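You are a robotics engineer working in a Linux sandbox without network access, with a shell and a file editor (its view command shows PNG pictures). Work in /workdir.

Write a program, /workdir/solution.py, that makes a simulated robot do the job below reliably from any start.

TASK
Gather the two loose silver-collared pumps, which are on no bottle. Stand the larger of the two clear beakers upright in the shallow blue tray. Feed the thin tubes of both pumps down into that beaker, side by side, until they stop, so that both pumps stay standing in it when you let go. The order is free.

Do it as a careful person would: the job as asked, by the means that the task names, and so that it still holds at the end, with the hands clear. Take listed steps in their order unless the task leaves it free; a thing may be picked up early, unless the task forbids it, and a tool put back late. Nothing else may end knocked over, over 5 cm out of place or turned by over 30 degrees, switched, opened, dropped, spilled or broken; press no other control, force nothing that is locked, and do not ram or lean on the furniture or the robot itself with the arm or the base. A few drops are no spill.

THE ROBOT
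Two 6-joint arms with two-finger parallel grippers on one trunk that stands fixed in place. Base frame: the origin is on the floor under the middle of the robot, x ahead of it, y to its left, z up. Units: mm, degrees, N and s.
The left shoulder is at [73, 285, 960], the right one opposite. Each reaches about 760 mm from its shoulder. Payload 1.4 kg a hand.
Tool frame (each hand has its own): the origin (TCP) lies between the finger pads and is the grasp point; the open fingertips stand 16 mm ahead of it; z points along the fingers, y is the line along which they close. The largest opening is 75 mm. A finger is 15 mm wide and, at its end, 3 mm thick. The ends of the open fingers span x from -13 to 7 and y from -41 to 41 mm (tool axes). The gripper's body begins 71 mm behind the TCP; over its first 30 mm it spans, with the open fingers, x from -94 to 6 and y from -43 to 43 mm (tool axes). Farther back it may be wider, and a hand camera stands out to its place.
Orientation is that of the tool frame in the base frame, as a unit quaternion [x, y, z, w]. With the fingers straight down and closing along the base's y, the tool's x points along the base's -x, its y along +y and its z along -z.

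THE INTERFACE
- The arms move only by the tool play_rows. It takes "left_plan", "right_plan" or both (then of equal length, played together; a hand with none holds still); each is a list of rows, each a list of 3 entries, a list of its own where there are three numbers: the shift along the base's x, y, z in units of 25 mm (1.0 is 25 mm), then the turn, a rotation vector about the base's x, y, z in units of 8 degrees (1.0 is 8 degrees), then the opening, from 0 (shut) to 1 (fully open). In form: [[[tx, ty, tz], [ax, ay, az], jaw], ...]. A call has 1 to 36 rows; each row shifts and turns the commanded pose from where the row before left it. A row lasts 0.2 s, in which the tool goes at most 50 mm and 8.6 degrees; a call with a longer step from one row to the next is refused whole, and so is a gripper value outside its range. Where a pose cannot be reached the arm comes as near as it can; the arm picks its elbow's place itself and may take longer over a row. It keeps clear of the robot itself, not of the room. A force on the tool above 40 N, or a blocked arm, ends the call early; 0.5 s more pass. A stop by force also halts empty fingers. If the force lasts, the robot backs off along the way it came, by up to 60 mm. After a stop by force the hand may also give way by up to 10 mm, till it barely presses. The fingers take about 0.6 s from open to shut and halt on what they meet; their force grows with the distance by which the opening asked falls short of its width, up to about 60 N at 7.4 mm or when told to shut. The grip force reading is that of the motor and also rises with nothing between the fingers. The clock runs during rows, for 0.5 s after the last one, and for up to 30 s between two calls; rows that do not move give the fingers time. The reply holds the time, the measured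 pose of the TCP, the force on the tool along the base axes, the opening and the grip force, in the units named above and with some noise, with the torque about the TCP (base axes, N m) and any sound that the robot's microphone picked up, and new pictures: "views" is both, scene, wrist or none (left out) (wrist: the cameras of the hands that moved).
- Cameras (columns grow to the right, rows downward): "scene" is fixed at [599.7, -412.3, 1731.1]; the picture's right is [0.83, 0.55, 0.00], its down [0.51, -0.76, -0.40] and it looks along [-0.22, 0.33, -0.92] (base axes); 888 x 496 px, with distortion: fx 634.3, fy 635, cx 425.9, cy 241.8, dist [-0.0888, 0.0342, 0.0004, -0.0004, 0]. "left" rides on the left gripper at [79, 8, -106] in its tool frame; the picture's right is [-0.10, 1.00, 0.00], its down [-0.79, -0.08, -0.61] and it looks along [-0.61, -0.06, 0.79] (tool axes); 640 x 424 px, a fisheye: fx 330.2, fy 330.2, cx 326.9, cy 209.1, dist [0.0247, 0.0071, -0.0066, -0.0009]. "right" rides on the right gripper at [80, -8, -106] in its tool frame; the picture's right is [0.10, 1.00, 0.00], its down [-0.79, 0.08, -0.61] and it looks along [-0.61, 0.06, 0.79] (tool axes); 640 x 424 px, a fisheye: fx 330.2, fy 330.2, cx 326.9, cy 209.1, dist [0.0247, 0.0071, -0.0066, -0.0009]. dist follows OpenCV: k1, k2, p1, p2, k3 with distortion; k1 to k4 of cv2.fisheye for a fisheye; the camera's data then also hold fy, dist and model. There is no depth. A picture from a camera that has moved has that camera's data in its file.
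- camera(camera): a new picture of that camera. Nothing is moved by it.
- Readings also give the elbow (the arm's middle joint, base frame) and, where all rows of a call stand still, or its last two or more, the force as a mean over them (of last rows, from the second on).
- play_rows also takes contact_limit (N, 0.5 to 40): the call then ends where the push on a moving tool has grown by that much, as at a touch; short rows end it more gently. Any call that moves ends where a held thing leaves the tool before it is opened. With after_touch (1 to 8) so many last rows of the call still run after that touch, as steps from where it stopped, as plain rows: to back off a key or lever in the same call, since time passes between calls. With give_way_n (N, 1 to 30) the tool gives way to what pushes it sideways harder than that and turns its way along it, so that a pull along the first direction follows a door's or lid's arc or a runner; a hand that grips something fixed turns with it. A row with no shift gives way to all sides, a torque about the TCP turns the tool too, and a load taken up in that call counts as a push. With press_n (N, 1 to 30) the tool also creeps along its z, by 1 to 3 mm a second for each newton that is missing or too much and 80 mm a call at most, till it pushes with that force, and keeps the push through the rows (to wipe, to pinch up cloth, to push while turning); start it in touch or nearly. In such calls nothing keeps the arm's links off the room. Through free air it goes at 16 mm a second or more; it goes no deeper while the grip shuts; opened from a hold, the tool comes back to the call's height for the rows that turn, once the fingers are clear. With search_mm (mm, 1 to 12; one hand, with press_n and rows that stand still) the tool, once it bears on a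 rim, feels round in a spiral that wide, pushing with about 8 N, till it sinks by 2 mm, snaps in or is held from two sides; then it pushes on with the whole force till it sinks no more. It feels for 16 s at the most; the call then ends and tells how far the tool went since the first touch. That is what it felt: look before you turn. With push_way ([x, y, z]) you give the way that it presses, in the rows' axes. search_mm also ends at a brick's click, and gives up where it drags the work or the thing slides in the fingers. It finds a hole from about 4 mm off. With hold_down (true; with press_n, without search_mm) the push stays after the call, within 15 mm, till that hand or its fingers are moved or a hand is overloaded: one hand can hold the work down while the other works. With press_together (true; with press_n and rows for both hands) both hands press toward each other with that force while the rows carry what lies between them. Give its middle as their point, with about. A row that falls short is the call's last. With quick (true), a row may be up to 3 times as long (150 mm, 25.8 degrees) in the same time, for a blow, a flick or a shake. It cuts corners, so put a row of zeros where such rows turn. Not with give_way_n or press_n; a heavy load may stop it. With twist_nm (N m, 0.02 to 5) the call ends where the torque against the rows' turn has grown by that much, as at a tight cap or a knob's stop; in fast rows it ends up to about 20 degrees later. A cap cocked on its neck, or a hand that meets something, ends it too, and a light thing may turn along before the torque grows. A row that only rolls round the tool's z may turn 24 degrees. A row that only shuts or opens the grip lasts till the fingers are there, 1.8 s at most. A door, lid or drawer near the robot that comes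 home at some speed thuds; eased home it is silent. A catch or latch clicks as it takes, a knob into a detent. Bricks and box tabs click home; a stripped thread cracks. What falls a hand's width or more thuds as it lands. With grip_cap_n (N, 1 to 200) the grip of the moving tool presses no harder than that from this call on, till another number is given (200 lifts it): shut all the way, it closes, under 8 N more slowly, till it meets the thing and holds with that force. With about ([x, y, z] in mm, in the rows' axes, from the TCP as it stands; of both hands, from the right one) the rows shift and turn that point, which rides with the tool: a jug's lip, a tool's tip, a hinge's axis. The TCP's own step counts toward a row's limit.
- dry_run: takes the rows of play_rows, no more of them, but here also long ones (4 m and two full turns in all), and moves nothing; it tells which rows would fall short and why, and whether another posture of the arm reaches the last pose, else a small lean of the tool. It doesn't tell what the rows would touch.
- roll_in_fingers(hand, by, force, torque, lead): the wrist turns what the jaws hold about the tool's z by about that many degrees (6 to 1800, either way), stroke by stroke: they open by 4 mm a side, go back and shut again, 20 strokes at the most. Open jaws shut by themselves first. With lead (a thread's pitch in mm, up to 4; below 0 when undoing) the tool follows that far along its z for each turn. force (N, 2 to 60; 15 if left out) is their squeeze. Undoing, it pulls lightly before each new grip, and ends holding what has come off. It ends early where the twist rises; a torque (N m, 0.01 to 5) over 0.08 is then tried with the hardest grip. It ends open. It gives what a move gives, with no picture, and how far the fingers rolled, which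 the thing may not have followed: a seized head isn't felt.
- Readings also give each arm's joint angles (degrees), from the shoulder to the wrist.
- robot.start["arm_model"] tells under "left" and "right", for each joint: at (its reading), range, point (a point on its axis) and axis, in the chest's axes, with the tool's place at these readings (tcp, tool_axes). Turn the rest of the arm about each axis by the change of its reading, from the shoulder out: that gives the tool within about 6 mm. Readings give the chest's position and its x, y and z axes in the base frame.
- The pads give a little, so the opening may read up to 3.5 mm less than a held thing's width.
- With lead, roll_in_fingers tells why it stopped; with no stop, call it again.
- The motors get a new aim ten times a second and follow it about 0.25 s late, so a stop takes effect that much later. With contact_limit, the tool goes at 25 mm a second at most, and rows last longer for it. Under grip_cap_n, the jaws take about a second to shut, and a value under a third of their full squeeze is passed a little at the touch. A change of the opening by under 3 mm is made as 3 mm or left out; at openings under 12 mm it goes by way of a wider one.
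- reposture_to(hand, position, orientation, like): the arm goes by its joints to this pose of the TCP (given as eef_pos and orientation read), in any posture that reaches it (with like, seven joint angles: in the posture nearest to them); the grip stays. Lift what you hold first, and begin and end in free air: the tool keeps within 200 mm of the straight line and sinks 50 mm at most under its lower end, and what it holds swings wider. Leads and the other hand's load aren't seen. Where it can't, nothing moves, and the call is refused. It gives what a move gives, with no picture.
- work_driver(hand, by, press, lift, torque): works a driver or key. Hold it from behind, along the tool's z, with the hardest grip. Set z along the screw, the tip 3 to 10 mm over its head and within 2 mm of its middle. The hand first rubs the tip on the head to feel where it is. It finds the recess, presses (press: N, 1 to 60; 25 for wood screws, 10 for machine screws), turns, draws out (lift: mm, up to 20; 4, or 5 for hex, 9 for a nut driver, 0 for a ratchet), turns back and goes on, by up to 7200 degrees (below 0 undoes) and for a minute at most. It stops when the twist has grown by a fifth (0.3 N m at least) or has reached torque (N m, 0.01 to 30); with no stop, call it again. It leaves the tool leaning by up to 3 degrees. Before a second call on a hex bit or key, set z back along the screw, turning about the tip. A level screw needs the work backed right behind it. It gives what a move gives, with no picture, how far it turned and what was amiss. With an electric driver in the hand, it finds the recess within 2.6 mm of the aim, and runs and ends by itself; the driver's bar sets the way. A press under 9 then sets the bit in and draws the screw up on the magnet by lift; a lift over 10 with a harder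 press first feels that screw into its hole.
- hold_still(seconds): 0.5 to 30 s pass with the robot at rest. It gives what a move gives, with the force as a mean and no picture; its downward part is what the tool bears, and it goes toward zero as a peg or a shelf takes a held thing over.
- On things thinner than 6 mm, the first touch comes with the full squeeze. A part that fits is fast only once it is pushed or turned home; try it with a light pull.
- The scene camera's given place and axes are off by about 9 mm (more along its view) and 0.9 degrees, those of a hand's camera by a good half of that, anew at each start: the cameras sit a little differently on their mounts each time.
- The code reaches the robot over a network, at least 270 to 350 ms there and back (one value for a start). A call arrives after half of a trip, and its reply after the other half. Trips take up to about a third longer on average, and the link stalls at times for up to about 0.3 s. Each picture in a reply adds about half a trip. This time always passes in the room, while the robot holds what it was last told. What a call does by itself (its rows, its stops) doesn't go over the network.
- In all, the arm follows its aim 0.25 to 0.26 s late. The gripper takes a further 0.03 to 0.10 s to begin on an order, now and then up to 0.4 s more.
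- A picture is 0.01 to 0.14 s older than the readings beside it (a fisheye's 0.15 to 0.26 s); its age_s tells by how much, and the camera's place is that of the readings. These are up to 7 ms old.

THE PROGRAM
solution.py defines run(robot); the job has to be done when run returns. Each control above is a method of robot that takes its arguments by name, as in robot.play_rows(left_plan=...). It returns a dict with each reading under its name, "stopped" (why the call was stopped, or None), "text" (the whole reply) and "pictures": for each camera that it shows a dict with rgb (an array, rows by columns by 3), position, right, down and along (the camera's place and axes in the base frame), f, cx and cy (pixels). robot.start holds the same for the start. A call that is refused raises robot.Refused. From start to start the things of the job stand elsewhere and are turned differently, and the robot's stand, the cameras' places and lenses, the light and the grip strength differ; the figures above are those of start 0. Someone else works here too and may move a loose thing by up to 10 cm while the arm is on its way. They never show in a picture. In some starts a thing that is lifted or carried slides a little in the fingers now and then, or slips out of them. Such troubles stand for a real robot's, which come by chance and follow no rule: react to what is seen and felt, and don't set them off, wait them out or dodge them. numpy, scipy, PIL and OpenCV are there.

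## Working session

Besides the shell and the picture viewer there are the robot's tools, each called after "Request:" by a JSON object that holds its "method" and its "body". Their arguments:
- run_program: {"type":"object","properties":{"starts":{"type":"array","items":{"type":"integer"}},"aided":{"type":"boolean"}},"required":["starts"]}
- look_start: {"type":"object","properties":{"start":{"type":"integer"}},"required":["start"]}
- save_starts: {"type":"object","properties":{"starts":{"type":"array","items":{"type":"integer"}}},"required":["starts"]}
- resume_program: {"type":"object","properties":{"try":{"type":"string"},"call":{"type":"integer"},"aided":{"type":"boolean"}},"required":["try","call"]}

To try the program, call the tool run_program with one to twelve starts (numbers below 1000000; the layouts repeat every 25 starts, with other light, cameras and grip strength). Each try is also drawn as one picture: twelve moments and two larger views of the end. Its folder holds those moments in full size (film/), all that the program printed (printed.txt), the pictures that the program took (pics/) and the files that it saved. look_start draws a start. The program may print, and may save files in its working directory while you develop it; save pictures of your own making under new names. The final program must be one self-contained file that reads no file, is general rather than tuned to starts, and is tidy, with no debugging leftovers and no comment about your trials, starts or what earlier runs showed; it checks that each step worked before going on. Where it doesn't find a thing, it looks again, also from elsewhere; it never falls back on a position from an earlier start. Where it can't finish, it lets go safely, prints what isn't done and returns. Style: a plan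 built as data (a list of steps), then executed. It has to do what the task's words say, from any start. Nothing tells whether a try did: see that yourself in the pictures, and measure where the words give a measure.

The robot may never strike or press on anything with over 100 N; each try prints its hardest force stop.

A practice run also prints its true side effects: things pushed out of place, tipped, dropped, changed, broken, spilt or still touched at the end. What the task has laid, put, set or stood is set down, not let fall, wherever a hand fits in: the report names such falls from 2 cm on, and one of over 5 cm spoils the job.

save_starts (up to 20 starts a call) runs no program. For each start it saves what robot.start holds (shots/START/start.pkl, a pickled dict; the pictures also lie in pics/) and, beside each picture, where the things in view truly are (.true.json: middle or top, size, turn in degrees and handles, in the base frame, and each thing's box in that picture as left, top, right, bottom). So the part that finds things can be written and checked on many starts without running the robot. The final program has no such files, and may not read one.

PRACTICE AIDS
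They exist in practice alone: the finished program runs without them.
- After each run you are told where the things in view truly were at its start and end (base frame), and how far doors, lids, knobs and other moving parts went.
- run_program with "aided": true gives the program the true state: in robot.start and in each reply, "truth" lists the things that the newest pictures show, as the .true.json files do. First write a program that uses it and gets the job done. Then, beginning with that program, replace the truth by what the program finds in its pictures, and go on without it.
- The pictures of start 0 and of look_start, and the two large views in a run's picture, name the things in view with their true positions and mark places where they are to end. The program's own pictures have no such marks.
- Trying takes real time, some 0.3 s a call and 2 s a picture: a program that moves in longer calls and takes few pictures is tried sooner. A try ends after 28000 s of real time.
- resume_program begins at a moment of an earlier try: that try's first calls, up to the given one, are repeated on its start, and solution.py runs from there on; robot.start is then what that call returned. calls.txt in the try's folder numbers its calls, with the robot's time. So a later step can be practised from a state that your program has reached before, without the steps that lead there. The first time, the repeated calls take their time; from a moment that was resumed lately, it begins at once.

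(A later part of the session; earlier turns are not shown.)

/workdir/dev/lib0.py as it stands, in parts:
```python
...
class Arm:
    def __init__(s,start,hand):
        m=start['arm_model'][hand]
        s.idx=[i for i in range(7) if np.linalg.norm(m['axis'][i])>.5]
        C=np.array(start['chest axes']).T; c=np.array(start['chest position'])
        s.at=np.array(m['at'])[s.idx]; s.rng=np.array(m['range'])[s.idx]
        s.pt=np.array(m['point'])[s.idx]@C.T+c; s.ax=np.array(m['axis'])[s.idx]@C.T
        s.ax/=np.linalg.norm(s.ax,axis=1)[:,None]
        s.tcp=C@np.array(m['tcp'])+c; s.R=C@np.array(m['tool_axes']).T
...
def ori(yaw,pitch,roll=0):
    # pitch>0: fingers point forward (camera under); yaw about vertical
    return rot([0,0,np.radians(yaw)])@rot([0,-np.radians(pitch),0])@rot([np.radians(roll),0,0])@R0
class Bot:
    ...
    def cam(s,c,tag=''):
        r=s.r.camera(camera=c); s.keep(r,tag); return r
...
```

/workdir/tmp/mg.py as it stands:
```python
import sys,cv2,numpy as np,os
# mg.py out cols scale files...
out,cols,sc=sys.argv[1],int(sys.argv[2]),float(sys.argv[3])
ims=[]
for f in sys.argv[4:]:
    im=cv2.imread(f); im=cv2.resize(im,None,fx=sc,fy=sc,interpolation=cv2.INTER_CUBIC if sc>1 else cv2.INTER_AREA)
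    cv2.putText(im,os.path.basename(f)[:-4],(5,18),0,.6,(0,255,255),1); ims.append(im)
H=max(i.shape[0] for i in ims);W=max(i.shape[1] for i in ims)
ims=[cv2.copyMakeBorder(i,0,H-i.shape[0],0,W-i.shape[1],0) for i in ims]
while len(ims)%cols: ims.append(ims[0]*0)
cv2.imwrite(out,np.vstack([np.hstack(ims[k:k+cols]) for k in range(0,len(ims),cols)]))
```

View /workdir/tmp/a.png

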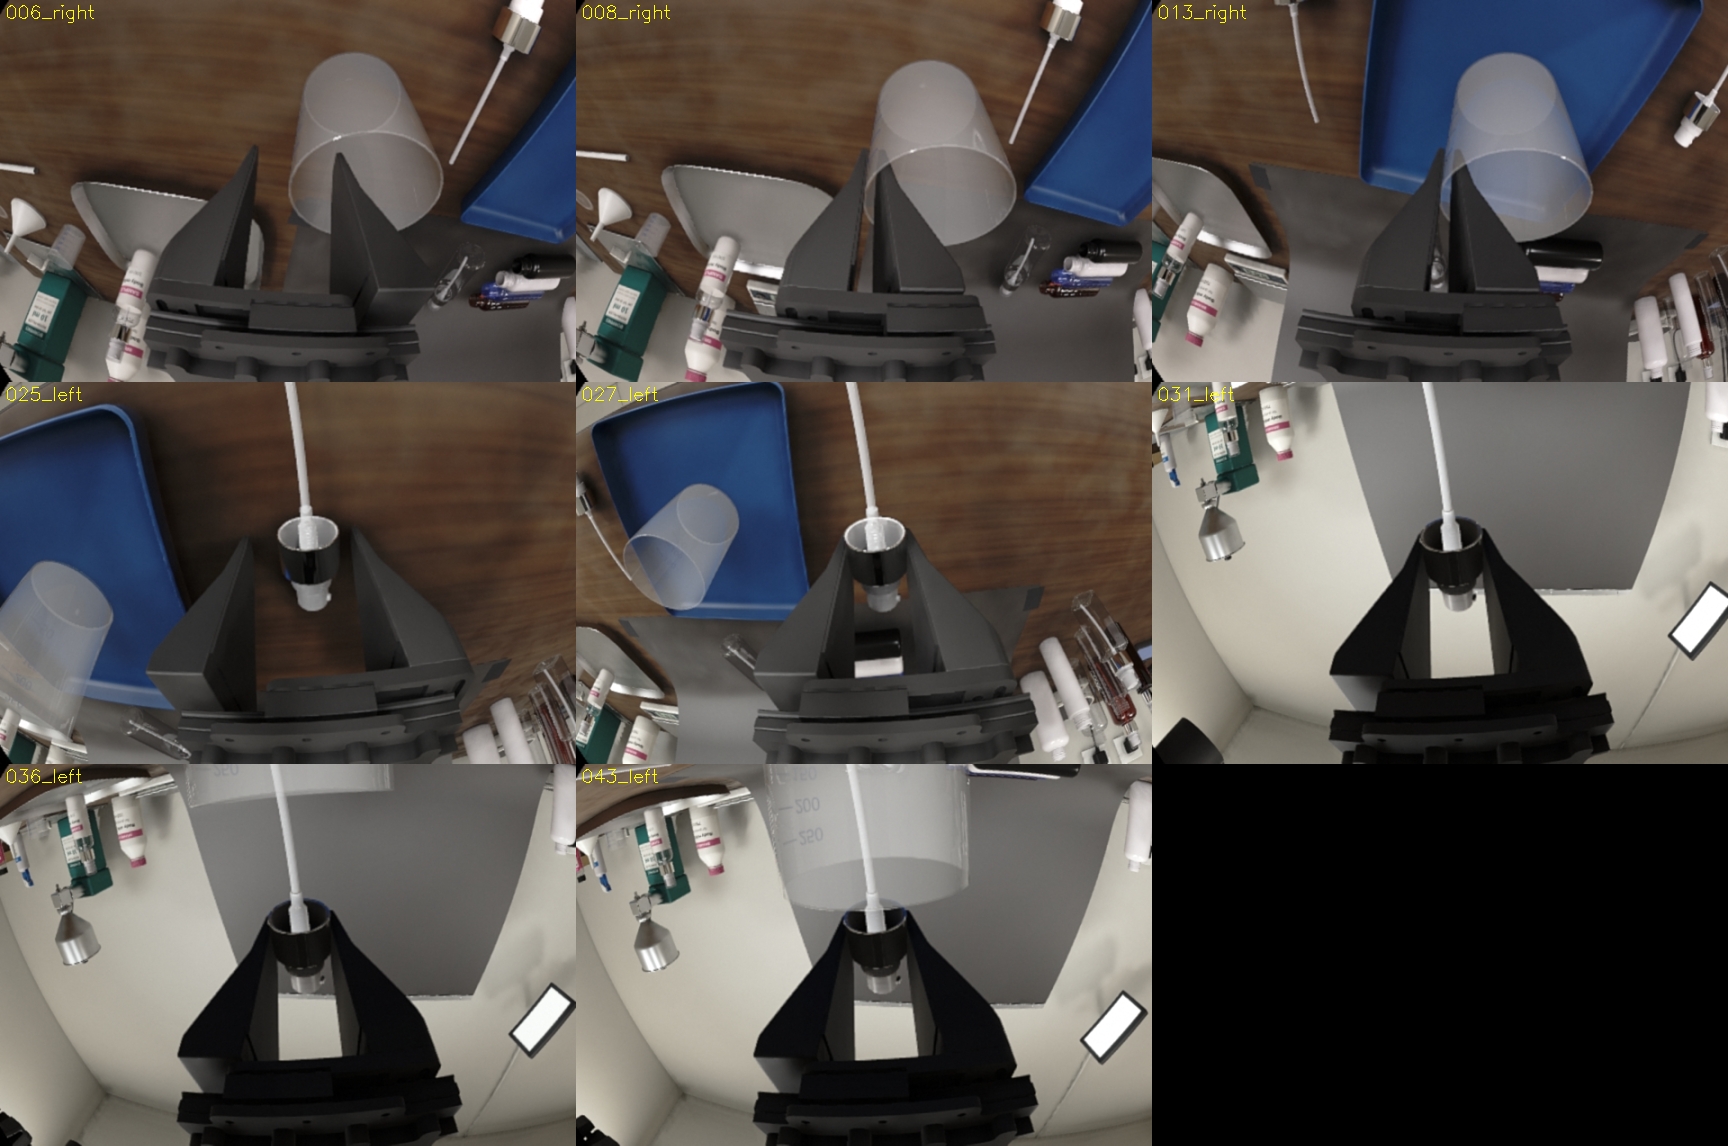

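Request:
{"method": "resume_program", "body": {"try": "runs/004_start0", "call": 38, "aided": true}}

```text
start 0: the program ran to its end; ended at 93 s after 4 calls; force stops 0; side effects: none; picture: runs/005_start0/film.png
truly, at the start (base frame, mm): large beaker middle [502.0, -284.0, 824.0], turned 2.0 degrees; pump tray top [481.0, -52.0, 784.0], turned 174.0 degrees; spare treatment pump middle [468.0, -200.0, 793.0], turned -90.0 degrees; beaker top [502.0, -284.0, 784.0], turned 2.0 degrees; spare treatment pump middle [403.0, 110.0, 793.0], turned 90.0 degrees; pump tray middle [481.0, -52.0, 791.0], turned 174.0 degrees; second spare pump head middle [475.0, 110.0, 793.0], slid to -0.0 (shut 0.0, open 5.0); first spare pump head middle [395.0, -200.0, 793.0], slid to -0.0 (shut 0.0, open 5.0); round bottle middle [667.0, 61.0, 799.0], turned 2.0 degrees
truly, at the end (base frame, mm): large beaker middle [475.0, -51.0, 828.0], turned 22.0 degrees; pump tray top [481.0, -52.0, 784.0], turned 174.0 degrees; spare treatment pump middle [468.0, -200.0, 793.0], turned -90.0 degrees; beaker top [475.0, -51.0, 788.0], turned 22.0 degrees; spare treatment pump middle [483.0, -49.0, 845.0], turned 5.0 degrees; second spare pump head middle [524.0, -46.0, 904.0], slid to -0.0 (shut 0.0, open 5.0); pump tray middle [481.0, -52.0, 791.0], turned 174.0 degrees; first spare pump head middle [395.0, -200.0, 793.0], slid to -0.0 (shut 0.0, open 5.0); round bottle middle [667.0, 61.0, 799.0], turned 2.0 degrees; round bottle middle [708.0, -84.0, 799.0], turned 103.0 degrees; round bottle middle [705.0, 61.0, 799.0], turned 2.0 degrees; round bottle middle [743.0, 62.0, 799.0], turned 1.0 degrees; treatment pump middle [718.0, -81.0, 799.0], turned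 103.0 degrees; clear round bottle pump head middle [789.0, -65.0, 799.0], slid to -0.0 (shut 0.0, open 5.0); overcap middle [787.0, -65.0, 799.0], turned 103.0 degrees; round bottle middle [780.0, 64.0, 799.0], turned -179.0 degrees
truly, parts that move: second spare pump head slides from 0 (shut) to 5 (open) mm: -0 at the start, -0 to -0 on the way, -0 at the end; first spare pump head slides from 0 (shut) to 5 (open) mm: -0 at the start, -0 to -0 on the way, -0 at the end; clear square bottle pump head slides from 0 (shut) to 5 (open) mm: -0 at the start, -0 to -0 on the way, -0 at the end; clear lotion sample bottle pump head slides from 0 (shut) to 5 (open) mm: -0 at the start, -0 to -0 on the way, -0 at the end; clear round bottle pump head slides from 0 (shut) to 5 (open) mm: -0 at the start, -0 to -0 on the way, -0 at the end
open left t=81.7 cmd [490.4 -50.3 895.2] dp [-0.2 -0.1 -0.2] dR [-0.   0.2 -0.2] F [-1.1, 0.7, 1.4] w 45.0 0.2 q [ 49.6  37.9 112.9 -47.9 129.4   8.7] None
    T large beaker [475.0, -51.0, 828.0] 22.0 0 [784.0, 872.0] None None
    T spare treatment pump [468.0, -200.0, 793.0] -90.0 90 [776.0, 810.0] None None
    T spare treatment pump [483.0, -49.0, 845.0] 5.0 35 [783.0, 907.0] None None
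    T second spare pump head [524.0, -46.0, 904.0] None None None [-0.57, -0.05, -0.82] -0.0
    T first spare pump head [395.0, -200.0, 793.0] None None None [1.0, 0.0, 0.0] -0.0
wait left t=85.1 cmd [490.4 -50.3 895.2] dp [-0.2 -0.1 -0.4] dR [-0.   0.2 -0.2] F [0.1, -0.7, 1.7] w 45.0 0.0 q [ 49.6  38.  112.9 -47.9 129.4   8.7] None
    T large beaker [475.0, -51.0, 828.0] 22.0 0 [784.0, 872.0] None None
    T spare treatment pump [468.0, -200.0, 793.0] -90.0 90 [776.0, 810.0] None None
    T spare treatment pump [483.0, -49.0, 845.0] 5.0 35 [783.0, 907.0] None None
    T second spare pump head [524.0, -46.0, 904.0] None None None [-0.57, -0.05, -0.82] -0.0
    T first spare pump head [395.0, -200.0, 793.0] None None None [1.0, 0.0, 0.0] -0.0
back left t=87.5 cmd [432.1 -40.6 905.5] dp [  1.4   0.4 -11.8] dR [ 1.3  0.9 -0.4] F [2.4, -2.4, -1.7] w 45.0 0.0 q [ 55.   31.2 124.1 -49.9 134.5  10.2] None
    T large beaker [475.0, -51.0, 828.0] 22.0 0 [784.0, 872.0] None None
    T spare treatment pump [468.0, -200.0, 793.0] -90.0 90 [776.0, 810.0] None None
    T spare treatment pump [483.0, -49.0, 845.0] 5.0 35 [783.0, 907.0] None None
    T second spare pump head [524.0, -46.0, 904.0] None None None [-0.57, -0.05, -0.82] -0.0
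    T first spare pump head [395.0, -200.0, 793.0] None None None [1.0, 0.0, 0.0] -0.0
wait left t=92.8 cmd [432.1 -40.6 905.5] dp [  1.1   0.3 -11.7] dR [ 1.3  0.9 -0.4] F [2.8, -2.7, -1.7] w 45.0 0.2 q [ 55.1  31.2 124.2 -49.9 134.5  10.2] None
    T large beaker [475.0, -51.0, 828.0] 22.0 0 [784.0, 872.0] None None
    T spare treatment pump [468.0, -200.0, 793.0] -90.0 90 [776.0, 810.0] None None
    T spare treatment pump [483.0, -49.0, 845.0] 5.0 35 [783.0, 907.0] None None
    T second spare pump head [524.0, -46.0, 904.0] None None None [-0.57, -0.05, -0.82] -0.0
    T first spare pump head [395.0, -200.0, 793.0] None None None [1.0, 0.0, 0.0] -0.0
```

```bash
cd /workdir
python3 - <<'E'
import cv2,numpy as np
def crop(f,x,y,w,h,s):
    im=cv2.imread(f)[y:y+h,x:x+w]; im=(255*(im/255.)**.7).astype(np.uint8); return cv2.resize(im,None,fx=s,fy=s,interpolation=cv2.INTER_CUBIC)
d='runs/003_start0/pics/'
a=[crop(d+'007_left.png',170,10,260,220,3),crop(d+'012_right.png',280,50,260,220,3)]
b=[crop(d+'012_right.png',200,80,260,220,3),crop(d+'015_right.png',210,0,260,220,3)]
cv2.imwrite('tmp/a.png',np.vstack([np.hstack(a),np.hstack(b)]))
E
```

```text
(no output)
```

View /workdir/tmp/a.png

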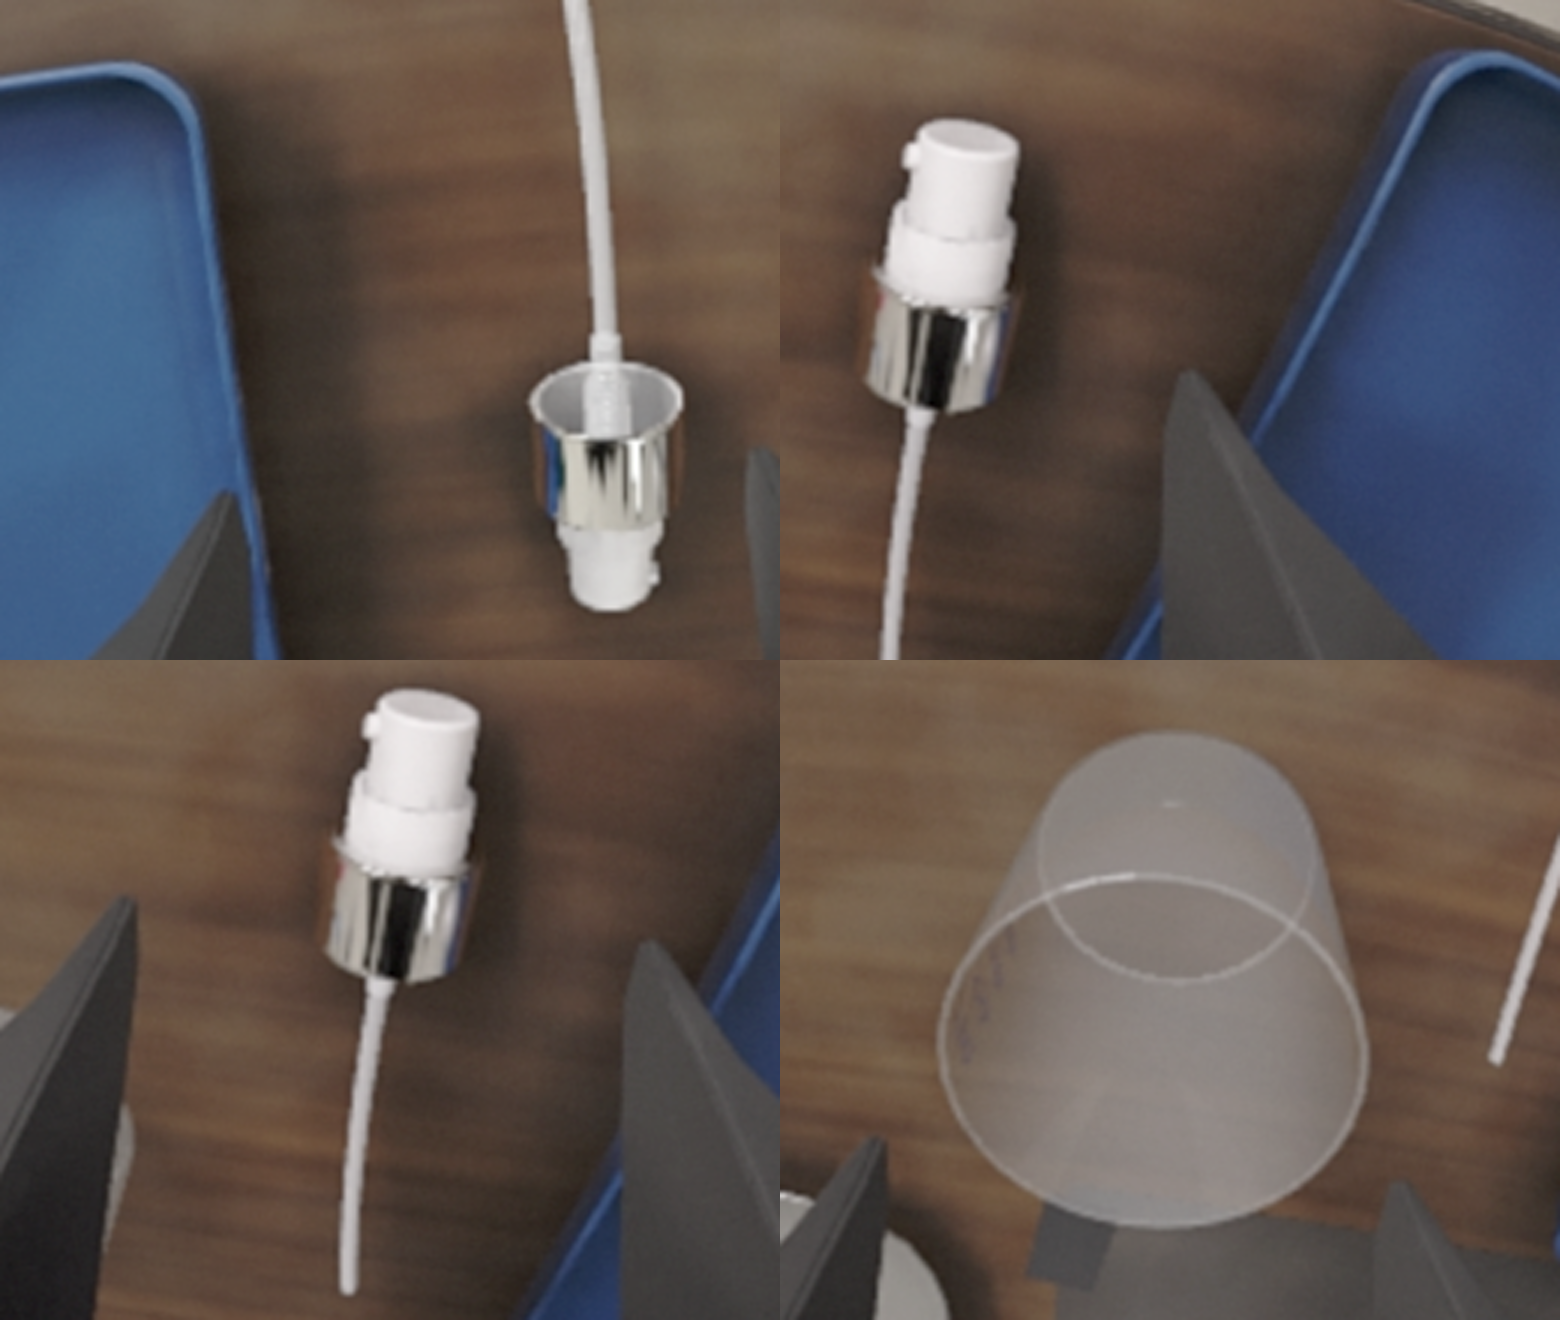

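```bash
cd /workdir; cat > tmp/t1.py <<'E'
import sys; sys.path.insert(0,'tmp')
from cam import *
import json
# colour statistics for tray / wood / beaker / pump in scene pictures
for i in range(0,40,3):
    s=pickle.load(open(f'shots/{i}/start.pkl','rb'))
    out=[]
    for c in ('scene','left'):
        im=s['pictures'][c]['rgb'].astype(float)
        bl=(im[...,2]-im[...,0])/(im[...,2]+im[...,0]+10)
        m=bl>.3; w=bl<-.2
        out+= [c,np.median(im[m],0),round(np.median(bl[m]),2),np.median(im[w],0),round(np.median(bl[w]),2),np.percentile(im.min(2),99.8)]
    print(i,*out)
ims=[]
for i,c in ((2,'scene'),(24,'scene'),(14,'left'),(4,'left')):
    s=pickle.load(open(f'shots/{i}/start.pkl','rb'))
    im=cv2.GaussianBlur(s['pictures'][c]['rgb'].astype(np.float32),(0,0),.8)
    bl=(im[...,2]-im[...,0])/(im[...,2]+im[...,0]+10)
    ims.append(cv2.resize(cv2.applyColorMap(np.clip(bl*200+128,0,255).astype(np.uint8),cv2.COLORMAP_TURBO),(800,480)))
cv2.imwrite('tmp/a.png',np.vstack([np.hstack(ims[:2]),np.hstack(ims[2:])]))
E
python3 tmp/t1.py
```

```text
0 scene [ 59.  89. 131.] 0.35 [82. 62. 48.] -0.24 255.0 left [27. 54. 95.] 0.51 [65. 46. 33.] -0.28 188.0
3 scene [ 40.  69. 109.] 0.43 [85. 67. 50.] -0.24 255.0 left [ 33.  63. 106.] 0.49 [83. 63. 45.] -0.26 220.0
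6 scene [ 35.  66. 112.] 0.49 [71. 56. 44.] -0.21 238.0 left [ 29.  59. 107.] 0.53 [76. 58. 44.] -0.24 199.0
9 scene [45. 65. 99.] 0.34 [99. 76. 59.] -0.24 239.0 left [ 45.  81. 122.] 0.43 [89. 63. 43.] -0.31 217.0
12 scene [ 53.  89. 131.] 0.38 [74. 60. 45.] -0.22 242.0 left [ 36.  82. 134.] 0.54 [75. 61. 46.] -0.21 215.0
15 scene [ 70. 107. 162.] 0.37 [101.  77.  63.] -0.22 255.0 left [ 43.  81. 133.] 0.47 [81. 57. 45.] -0.26 232.0
18 scene [31. 57. 99.] 0.47 [67. 53. 41.] -0.22 218.0 left [ 33.  62. 108.] 0.49 [80. 59. 44.] -0.26 211.0
21 scene [ 46.  75. 112.] 0.39 [73. 53. 37.] -0.28 228.0 left [ 34.  65. 104.] 0.47 [75. 52. 36.] -0.31 191.0
24 scene [34. 50. 80.] 0.36 [76. 50. 34.] -0.32 227.0 left [33. 52. 87.] 0.42 [71. 44. 31.] -0.34 204.0
27 scene [ 55.  85. 125.] 0.36 [93. 72. 56.] -0.23 246.0 left [ 39.  76. 123.] 0.49 [90. 66. 49.] -0.27 244.0
30 scene [ 37.  67. 107.] 0.44 [72. 56. 44.] -0.22 232.0 left [25. 50. 87.] 0.5 [64. 45. 32.] -0.29 177.0
33 scene [ 46.  71. 103.] 0.35 [95. 75. 54.] -0.26 246.0 left [ 36.  66. 102.] 0.44 [72. 48. 32.] -0.34 196.0
36 scene [ 53.  85. 125.] 0.37 [82. 65. 48.] -0.24 237.0 left [ 38.  75. 119.] 0.48 [76. 54. 39.] -0.29 220.0
39 scene [ 46.  74. 112.] 0.38 [60. 44. 36.] -0.23 224.0 left [ 37.  75. 120.] 0.49 [75. 53. 40.] -0.27 209.0
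```

View /workdir/tmp/a.png

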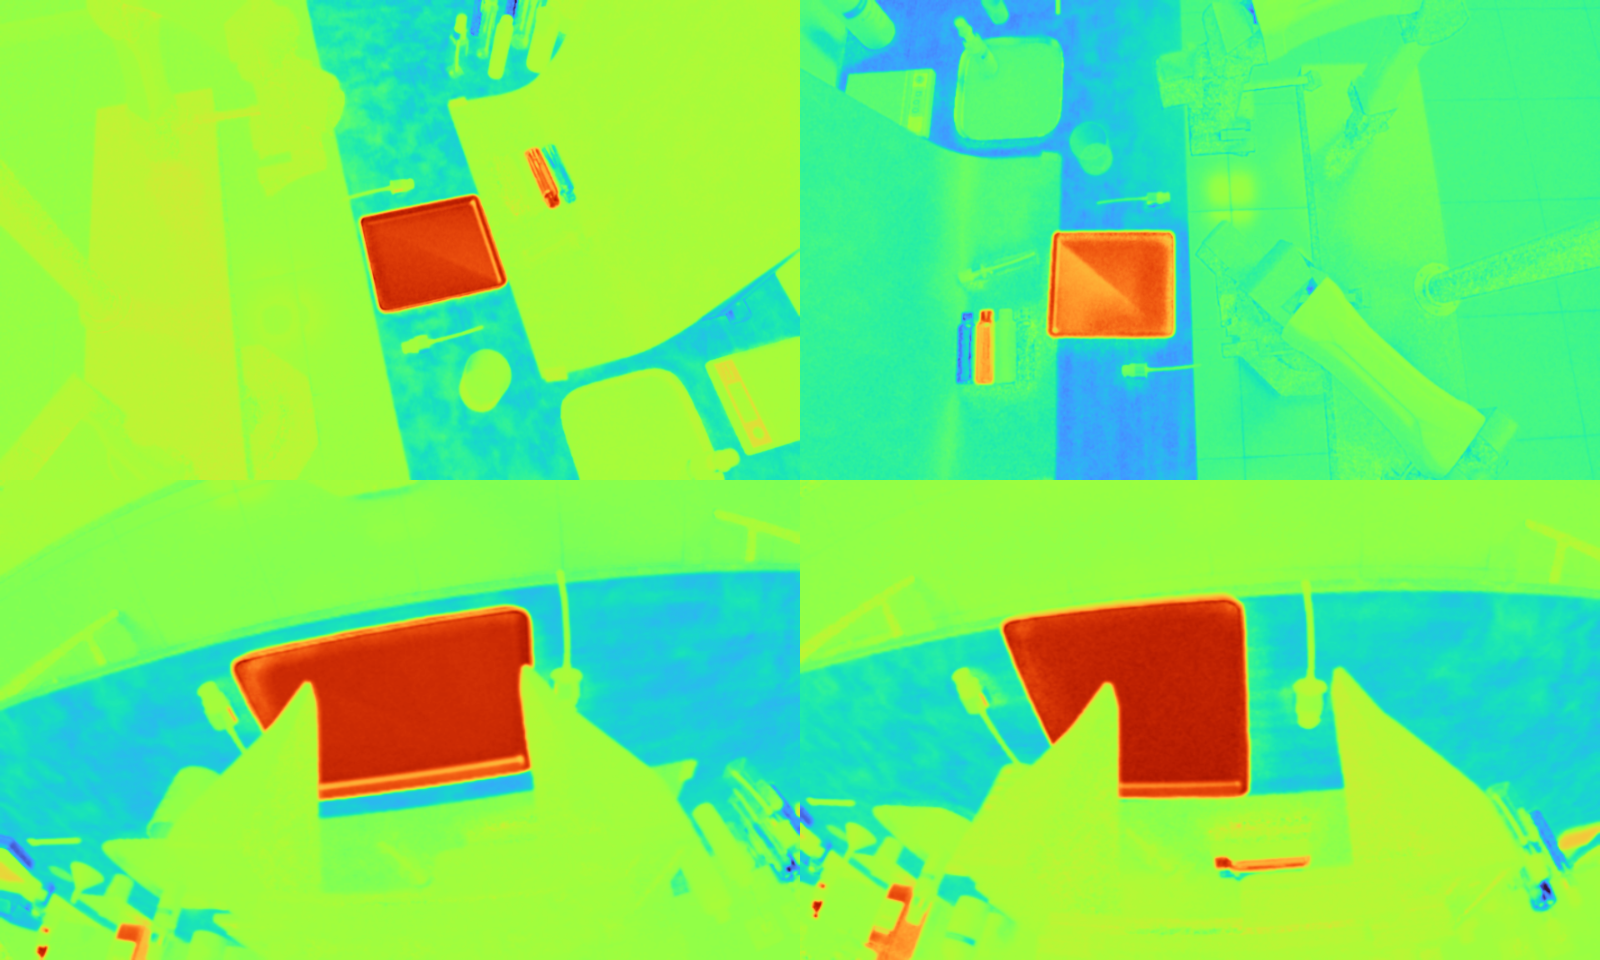

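```bash
cd /workdir; cat > dev/p0_head.py <<'E'
"""Stand the large beaker in the blue tray and stand both loose pumps in the beaker."""
import copy
from collections import namedtuple

import cv2
import numpy as np
from scipy.optimize import least_squares
from scipy.spatial.transform import Rotation

# Sizes and heights, in mm.
TABLE_Z = 780.0
TRAY_HALF = np.array([120.0, 95.0])
TRAY_CORNER = 12.0
TRAY_FLOOR_Z = 784.0
TRAY_RIM_Z = 802.0
BEAKER_R = 35.0
BEAKER_H = 88.0
BEAKER_FLOOR = 4.0
UP = np.array([0.0, 0.0, 1.0])

Tray = namedtuple("Tray", "centre yaw")


def unit(v):
    return v / np.maximum(np.linalg.norm(v, axis=-1, keepdims=True), 1e-9)


def turn(degrees):
    """Rotation matrix of a rotation vector given in degrees."""
    return Rotation.from_rotvec(degrees, degrees=True).as_matrix()


def turn_of(matrix):
    return Rotation.from_matrix(matrix).as_rotvec(degrees=True)


def heading(degrees):
    a = np.radians(degrees)
    return np.stack([np.cos(a), np.sin(a), 0 * a], -1)


def bearing(v):
    return np.degrees(np.arctan2(v[..., 1], v[..., 0]))


def wrap(degrees):
    return (degrees + 180) % 360 - 180


E
cat > dev/p1_view.py <<'E'
class View:
    """A picture with its camera's pose and lens."""

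    def __init__(self, picture):
        self.origin = np.array(picture["position"], float)
        self.axes = Rotation.from_matrix(
            np.array([picture["right"], picture["down"], picture["along"]]).T).as_matrix()
        self.focal = np.array([picture["f"], picture.get("fy", picture["f"])])
        self.centre = np.array([picture["cx"], picture["cy"]])
        self.lens = np.array(picture.get("dist", np.zeros(5)), float)
        self.fisheye = picture.get("model") == "fisheye"
        rgb = cv2.GaussianBlur(np.asarray(picture["rgb"], np.float32), (0, 0), 0.7)
        red, green, blue = cv2.split(rgb)
        tint = (blue - red) / (blue + red + 10)
        self.tint = tint - np.median(tint[np.abs(tint) < 0.15])  # tray > 0 = grey > wood
        self.light = np.log(rgb.min(axis=2) + 12)
        self.size = np.array(tint.shape[::-1])

    def posed(self, origin, axes):
        view = copy.copy(self)
        view.origin, view.axes = origin, axes
        return view

    def project(self, points):
        x, y, z = np.moveaxis((points - self.origin) @ self.axes, -1, 0)
        k = self.lens
        if self.fisheye:
            r = np.hypot(x, y) + 1e-9
            t = np.arctan2(r, z)
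            gain = t * np.polyval([k[3], k[2], k[1], k[0], 1], t * t) / r
            u, v = x * gain, y * gain
        else:
            x, y = x / z, y / z
            r2 = x * x + y * y
            gain = np.polyval([k[4], k[1], k[0], 1], r2)
            u = x * gain + 2 * k[2] * x * y + k[3] * (r2 + 2 * x * x)
            v = y * gain + 2 * k[3] * x * y + k[2] * (r2 + 2 * y * y)
        return np.stack([u, v], -1) * self.focal + self.centre

    def rays(self, pixels):
        """Lines of sight of pixels, in the camera's axes."""
        flat = (np.asarray(pixels, float).reshape(-1, 2) - self.centre) / self.focal
        k = self.lens
        if not self.fisheye:
            flat = cv2.undistortPoints(flat[:, None], np.eye(3), k)[:, 0]
            return unit(np.c_[flat, np.ones(len(flat))])
        t = r = np.linalg.norm(flat, axis=1) + 1e-9
        for _ in range(6):
            t = r / np.polyval([k[3], k[2], k[1], k[0], 1], t * t)
        return np.c_[flat * (np.sin(t) / r)[:, None], np.cos(t)]

    def on_level(self, rays, z):
        """Where lines of sight meet the height z."""
        ways = rays @ self.axes.T
        return self.origin + ways * ((z - self.origin[2]) / np.minimum(ways[:, 2], -0.02))[:, None]

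    def holds(self, pixels):
        return np.all((pixels >= 1) & (pixels <= self.size - 2), axis=-1)


def sample(image, pixels):
    """Bilinear values of an image at an array of pixels of any shape."""
    flat = pixels.reshape(-1, 2).astype(np.float32)
    grid = np.resize(flat, (-(-len(flat) // 1024), 1024, 2))
    values = cv2.remap(image, grid, None, cv2.INTER_LINEAR, borderMode=cv2.BORDER_REPLICATE)
    return values.ravel()[:len(flat)].reshape(pixels.shape[:-1])


# ---------------------------------------------------------------- the tray

def tray_gap(tray, points):
    """Level distance of points from the tray's outline; below 0 inside it."""
    local = (points[..., :2] - tray.centre[:2]) @ turn(UP * tray.yaw)[:2, :2]
    over = np.abs(local) - TRAY_HALF + TRAY_CORNER
    return (np.linalg.norm(np.maximum(over, 0), axis=-1)
            + np.minimum(over.max(axis=-1), 0) - TRAY_CORNER)


def blue_outlines(view):
    """Lines of sight along the edge of each large blue patch."""
    level = 0.16
    mask = cv2.morphologyEx((view.tint > level).astype(np.uint8), cv2.MORPH_OPEN, np.ones((3, 3)))
    slopes = [cv2.Sobel(view.tint, cv2.CV_32F, dx, 1 - dx, scale=1 / 8) for dx in (1, 0)]
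    outlines = []
    for contour in cv2.findContours(mask, cv2.RETR_EXTERNAL, cv2.CHAIN_APPROX_NONE)[0]:
        pixels = contour[:, 0].astype(float)
        pixels = pixels[view.holds(pixels)]
        if cv2.contourArea(contour) < 250 or len(pixels) < 20:
            continue
        slope = np.stack([sample(s, pixels) for s in slopes], -1)
        shift = (level - sample(view.tint, pixels)) / (np.linalg.norm(slope, axis=1) + 1e-6)
        outlines.append(view.rays(pixels + unit(slope) * np.clip(shift, -1.5, 1.5)[:, None]))
    return outlines


def outer_edge(view, rays):
    """The part of an outline on its convex hull, so without the edges of things in front."""
    points = view.on_level(rays, TRAY_RIM_Z)[:, :2].astype(np.float32)
    hull = cv2.convexHull(points)
    depth = np.array([cv2.pointPolygonTest(hull, (float(x), float(y)), True) for x, y in points])
    return rays[depth < 4][::2]


def tray_misfit(view, rays, tray):
    """How many pixels each line of sight passes outside the tray's silhouette."""
    rim = view.on_level(rays, TRAY_RIM_Z - 0.5)
    gap = np.minimum(tray_gap(tray, rim), tray_gap(tray, view.on_level(rays, TABLE_Z + 1)) + 1)
    return gap * view.focal[0] / np.linalg.norm(rim - view.origin, axis=1)


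def robust_fit(misfit, spread, scales):
    """Parameters, about 0 within `spread`, that null most of `misfit`; also the misfit left."""
    x = np.zeros(len(spread))
    for scale in scales:
        for _ in range(3):
            weight = 0.25 / max(scale, 1) / (1 + (misfit(x) / scale) ** 2)
            x = least_squares(lambda v: np.r_[misfit(v) * weight, v / spread], x,
                              x_scale=spread, max_nfev=4).x
    return x, misfit(x)


def find_tray(view):
    """The tray, from a view that shows most of it, or None."""
    for rays in sorted(blue_outlines(view), key=len, reverse=True):
        rim = view.on_level(rays, TRAY_RIM_Z)[:, :2].astype(np.float32)
        (x, y), sides, yaw = cv2.minAreaRect(rim)
        if np.abs(np.sort(sides)[::-1] - 2 * TRAY_HALF).max() > 35:
            continue
        yaw += 90 * (sides[1] > sides[0])
        edge = outer_edge(view, rays)

        def tray(v):
            return Tray(np.array([x + v[0], y + v[1], TRAY_FLOOR_Z]), yaw + v[2])

        return tray(robust_fit(lambda v: tray_misfit(view, edge, tray(v)),
                               np.array([20.0, 20.0, 5.0]), (4, 2))[0])
    return None


def register(view, tray, pivot, spread_mm, spread_deg):
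    """Turn (about `pivot`) and shift that lay the view's picture on the tray, or None."""
    near = [rays for rays in blue_outlines(view)
            if np.median(tray_gap(tray, view.on_level(rays, TRAY_RIM_Z))) < 45]
    if not near:
        return None
    edge = outer_edge(view, np.vstack(near))

    def moved(v):
        spin = turn(v[3:])
        return view.posed(pivot + v[:3] + spin @ (view.origin - pivot), spin @ view.axes)

    fix, left = robust_fit(lambda v: tray_misfit(moved(v), edge, tray),
                           np.repeat([spread_mm, spread_deg], 3), (16, 6, 2, 1))
    return fix, left, edge, moved(fix)


E
cat > tmp/t2.py <<'E'
import pickle,json,sys,time
exec(open('dev/p0_head.py').read()+open('dev/p1_view.py').read())
np.set_printoptions(precision=1,suppress=True,linewidth=200)
def tr(i):
    th=json.load(open(f'shots/{i}/pics/000_scene.true.json'))['things']
    t=[t for t in th if t['name']=='pump tray' and 'top' in t][0]
    return Tray(np.array(t['top']),t['yaw'])
for i in range(0,40,2):
    s=pickle.load(open(f'shots/{i}/start.pkl','rb')); T=tr(i)
    t0=time.time()
    t=find_tray(View(s['pictures']['scene']))
    v=View(s['pictures']['left'])
    fix,left,edge,m=register(v,T,np.array(s['left_eef_pos']),15.,3.)
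    print(i,None if t is None else (t.centre-T.centre,round((t.yaw-T.yaw+90)%180-90,1)),fix,len(left),(np.abs(left)<1).mean().round(2),np.median(np.abs(left)).round(2),round(time.time()-t0,2))
log=pickle.load(open('runs/003_start0/log.pkl','rb'))+pickle.load(open('runs/004_start0/log.pkl','rb'))
for tag,r in log:
    for c,p in r.get('pictures',{}).items():
        if c=='scene': continue
        o=register(View(p),tr(0),np.array(r[c+'_eef_pos']),15.,3.)
        if o: fix,left,edge,m=o; print(tag,c,np.array(r[c+'_eef_pos']),fix,len(left),(np.abs(left)<1).mean().round(2),np.median(np.abs(left)).round(2))
E
python3 tmp/t2.py
```

```text
0 (array([ 6.4, -2.4,  0. ]), np.float64(-0.7)) [ -5.8 -10.2  -3.3  -0.9  -3.4  -0.5] 238 0.92 0.17 0.1
2 (array([-0.1,  9.9,  0. ]), np.float64(0.4)) [ 0.2  4.7  1.3  1.4 -0.5  1. ] 221 0.72 0.26 0.09
4 (array([ 4.3, 10.3,  0. ]), np.float64(1.1)) [ -3.3 -12.7  -3.4   0.   -2.2  -0.9] 286 0.82 0.21 0.09
6 (array([-1.5, 16.6,  0. ]), np.float64(0.0)) [-1.4  1.9 -5.5  2.2 -0.1 -2.4] 251 0.9 0.31 0.09
8 (array([-4.6, -7.8,  0. ]), np.float64(-0.6)) [  2.5   2.5 -13.9   0.7   1.1  -0.7] 256 0.84 0.19 0.08
10 (array([-5.2,  9.3,  0. ]), np.float64(-0.7)) [-13.3  -8.   -2.9  -0.1  -3.6   1.3] 248 0.93 0.27 0.09
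12 (array([-0.9, -1.7,  0. ]), np.float64(0.3)) [-14.2  10.7   3.    2.    1.7   2.5] 270 0.95 0.19 0.08
14 (array([ 1.5, 20. ,  0. ]), np.float64(1.0)) [-7.3  2.5 -3.5  2.4 -0.3 -4.7] 270 0.91 0.23 0.08
16 (array([-7.5,  5.7,  0. ]), np.float64(-0.1)) [-3.  -2.9 -2.2  0.3 -2.8  1.2] 239 0.9 0.19 0.09
18 (array([ 1.5, -6.8,  0. ]), np.float64(2.7)) [-4.8  6.  -6.   2.2 -0.9 -2.3] 243 0.91 0.25 0.09
20 None [ -3.   -4.  -19.7  -0.4  -1.7  -1.4] 361 0.93 0.27 0.08
22 (array([-15.6,  -1.9,   0. ]), np.float64(-0.7)) [-11.5 -15.7  -0.6  -3.   -4.3   3.2] 258 0.89 0.22 0.09
24 (array([ 2.2, 11.6,  0. ]), np.float64(0.6)) [ 7.1  3.1  2.4  0.5 -0.5  1.7] 207 0.39 5.43 0.08
26 (array([-14.7, -11.8,   0. ]), np.float64(0.5)) [-5.6  0.7 -7.9  0.4 -1.   1. ] 244 0.89 0.21 0.08
28 (array([-0.9,  4.4,  0. ]), np.float64(-0.4)) [-8.4  0.8 -8.8 -0.9 -0.2  1. ] 186 0.89 0.23 0.08
30 (array([-5.3,  5.7,  0. ]), np.float64(-0.2)) [-5.7  9.2 -2.7  0.4  1.2 -0.1] 261 0.91 0.24 0.08
32 (array([-16.8,  -2.8,   0. ]), np.float64(0.0)) [-10.   -2.7  -3.1   0.2  -1.2   0.1] 227 0.93 0.18 0.08
34 (array([-5.4, -2.9,  0. ]), np.float64(-0.8)) [-5.  16.7 -8.6  1.8  2.9  4. ] 237 0.9 0.17 0.08
36 (array([-8.7,  9.3,  0. ]), np.float64(0.6)) [-6.4  3.2 -5.9  0.2 -3.4  2.8] 250 0.91 0.21 0.09
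38 (array([-7.7, 24.2,  0. ]), np.float64(-0.4)) [-15.5   3.8  -3.8   1.3  -1.8  -0.2] 244 0.89 0.28 0.08
start right [ 207.7 -516.1 1003.6] [-7.  -4.4 -2.5 -0.5  2.   2.4] 102 0.81 0.19
start left [272.7   6.6 976.6] [ -5.8 -10.2  -3.3  -0.9  -3.4  -0.5] 238 0.92 0.17
p2 left [434.1  96.4 948.9] [ 0.7 -6.4  1.3 -0.1 -2.4 -0.6] 351 0.95 0.16
p2 left [436.2  95.2 876.4] [-0.  -5.5  1.5 -0.1 -2.5 -0.6] 386 0.9 0.34
p2 left [436.7  95.  838.8] [-0.9 -4.   3.4 -0.1 -2.4 -0.6] 357 0.85 0.34
p1 right [ 410.6 -200.2  944. ] [ 3.5 -8.6 -2.2 -2.1 -0.8  2.6] 295 0.94 0.17
p1 right [ 416.6 -200.5  833.1] [ 1.8 -6.3 -1.1 -2.1 -0.9  2.2] 285 0.71 0.56
bk right [ 470.4 -286.1  974.9] [ 2.7 -9.7 -6.4 -1.5  0.6  2.4] 209 0.9 0.22
bk right [ 503.4 -285.4  909. ] [ 0.3 -7.7  2.2 -2.5  1.1  2.6] 185 0.94 0.22
bk right [ 423.  -286.1  921.5] [ 2.2 -9.2 -8.7 -1.4  0.4  2. ] 220 0.76 0.29
bk right [ 556.  -282.8  923.5] [-2.6 -6.2 -1.9 -2.3  1.5  2.6] 152 0.93 0.24
start right [ 207.7 -516.1 1003.6] [-7.  -4.4 -2.5 -0.5  2.   2.4] 102 0.81 0.19
start left [272.7   6.6 976.6] [ -5.8 -10.2  -3.3  -0.9  -3.4  -0.5] 238 0.92 0.17
  look right [ 502.9 -317.9  864.3] [ 0.8 -7.8  0.2 -2.6  1.   2.2] 157 0.92 0.2
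shut right [ 502.2 -317.1  861.7] [ 0.8 -7.3  0.3 -2.7  1.   2.3] 157 0.91 0.17
lift right [ 498.5 -316.7  899.6] [ 0.5 -9.3  0.  -2.3  1.2  2.5] 181 0.93 0.19
carry right [479.1 -84.4 911.2] [ 4.2 -6.1 -1.1 -2.3 -1.4  1.9] 208 0.93 0.19
down right [481.4 -85.3 882.7] [ 4.3 -4.2 -0.9 -2.4 -1.4  2.1] 236 0.89 0.18
open right [481.7 -85.7 882.8] [ 0.6 -0.7  1.2 -3.8 -1.2  2.1] 269 0.95 0.16
  look left [452.3 110.5 797.2] [ 2.3  2.8  4.  -0.2 -0.9 -0.9] 245 0.77 0.34
shut left [452.2 110.1 797. ] [ 2.2  3.   4.8 -0.1 -0.7 -0.9] 274 0.77 0.31
lift left [452.2 111.9 912.1] [ 3.  -4.3  1.1 -0.1 -1.7 -0.8] 351 0.91 0.17
```

```bash
cd /workdir; cat > tmp/t3.py <<'E'
import pickle,json,sys,time
exec(open('dev/p0_head.py').read()+open('dev/p1_view.py').read())
np.set_printoptions(precision=1,suppress=True,linewidth=200)
def tr(i):
    th=json.load(open(f'shots/{i}/pics/000_scene.true.json'))['things']
    t=[t for t in th if t['name']=='pump tray' and 'top' in t][0]
    return Tray(np.array(t['top']),t['yaw'])
items=[]
for i in (2,24):
    s=pickle.load(open(f'shots/{i}/start.pkl','rb')); items.append((s,'left',tr(i)))
log=pickle.load(open('runs/003_start0/log.pkl','rb'))+pickle.load(open('runs/004_start0/log.pkl','rb'))
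L=[(r,c,tr(0)) for tag,r in log for c in r.get('pictures',{}) if c!='scene']
items+=[L[4],L[6],L[8],L[19]]
ims=[]
for r,c,T in items:
    p=r['pictures'][c]
    fix,left,edge,m=register(View(p),T,np.array(r[c+'_eef_pos']),15.,3.)
    im=p['rgb'][:,:,::-1].copy(); px=m.project(m.origin+100*edge@m.axes.T)
    for q,l in zip(px,left): cv2.circle(im,tuple(np.round(q).astype(int)),1,(0,255,0) if abs(l)<1 else (0,0,255) if l>0 else (0,255,255),-1)
    ims.append(im[:340])
cv2.imwrite('tmp/a.png',np.vstack([np.hstack(ims[k:k+3]) for k in range(0,6,3)]))
E
python3 tmp/t3.py
```

```text
(no output)
```

View /workdir/tmp/a.png

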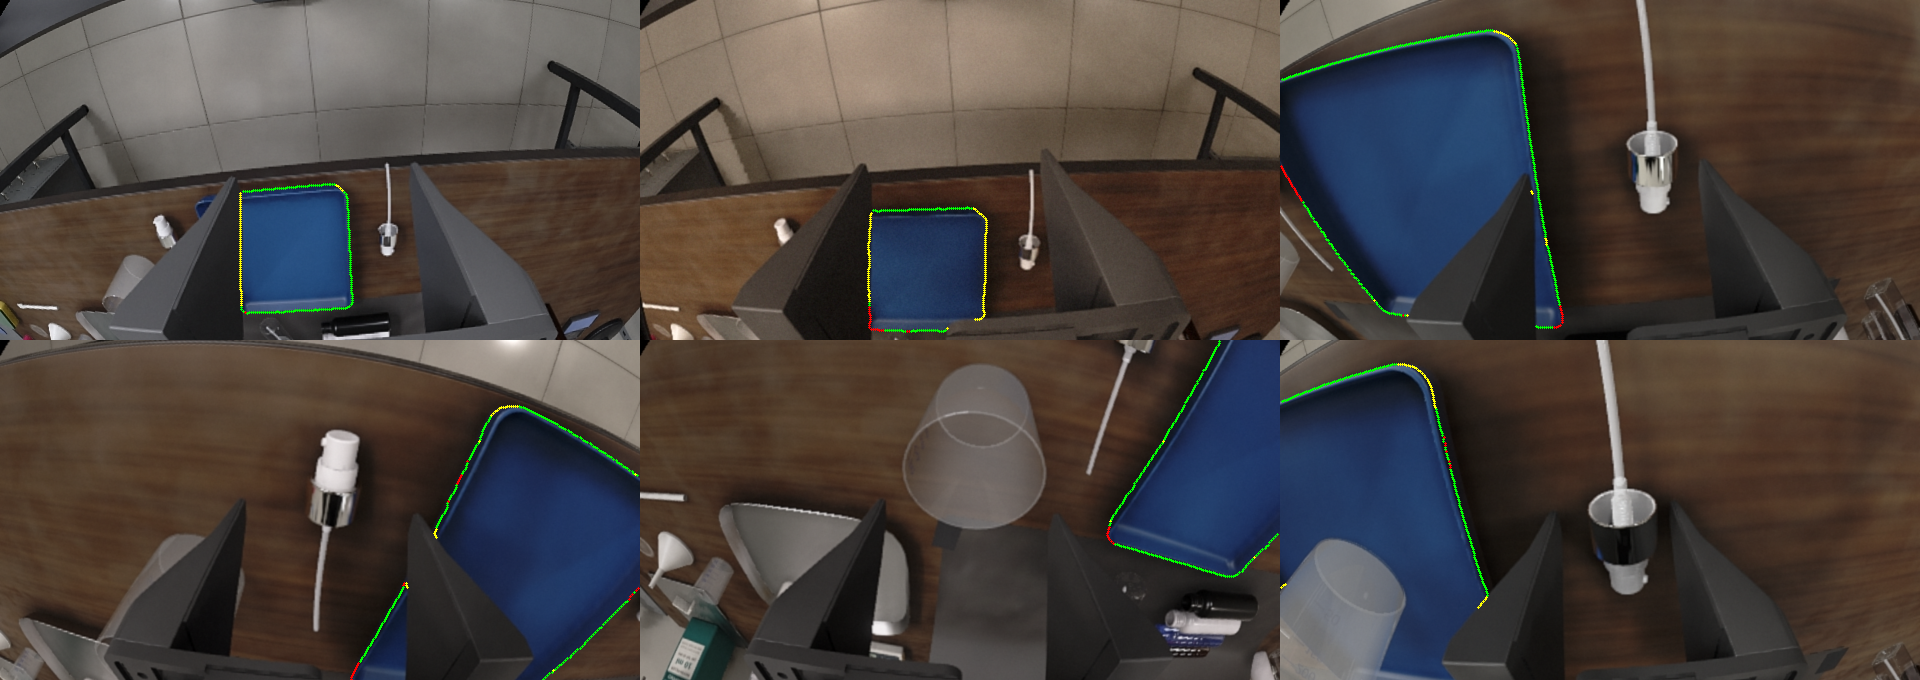

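```bash
cd /workdir; python3 - <<'E'
import cv2,numpy as np
def crop(f,x,y,w,h,s):
    im=cv2.imread(f)[y:y+h,x:x+w]; im=(255*np.clip(im/150.,0,1)**.7).astype(np.uint8); im=cv2.resize(im,None,fx=s,fy=s,interpolation=cv2.INTER_CUBIC)
    for u in range((x//20+1)*20,x+w,20):
        for v in range((y//20+1)*20,y+h,20):
            cv2.circle(im,(int((u-x+.5)*s),int((v-y+.5)*s)),1,(0,0,255),-1)
            if u%40==0 and v-y<=20: cv2.putText(im,str(u),(int((u-x)*s)-12,12),0,.45,(0,255,255),1)
            if v%40==0 and u-x<=20: cv2.putText(im,str(v),(0,int((v-y)*s)+5),0,.45,(0,255,255),1)
    return im
a=[crop('runs/003_start0/pics/003_left.png',100,140,480,284,3),crop('runs/004_start0/pics/027_left.png',100,140,480,284,3)]
cv2.imwrite('tmp/a.png',np.vstack(a))
E
```

```text
(no output)
```

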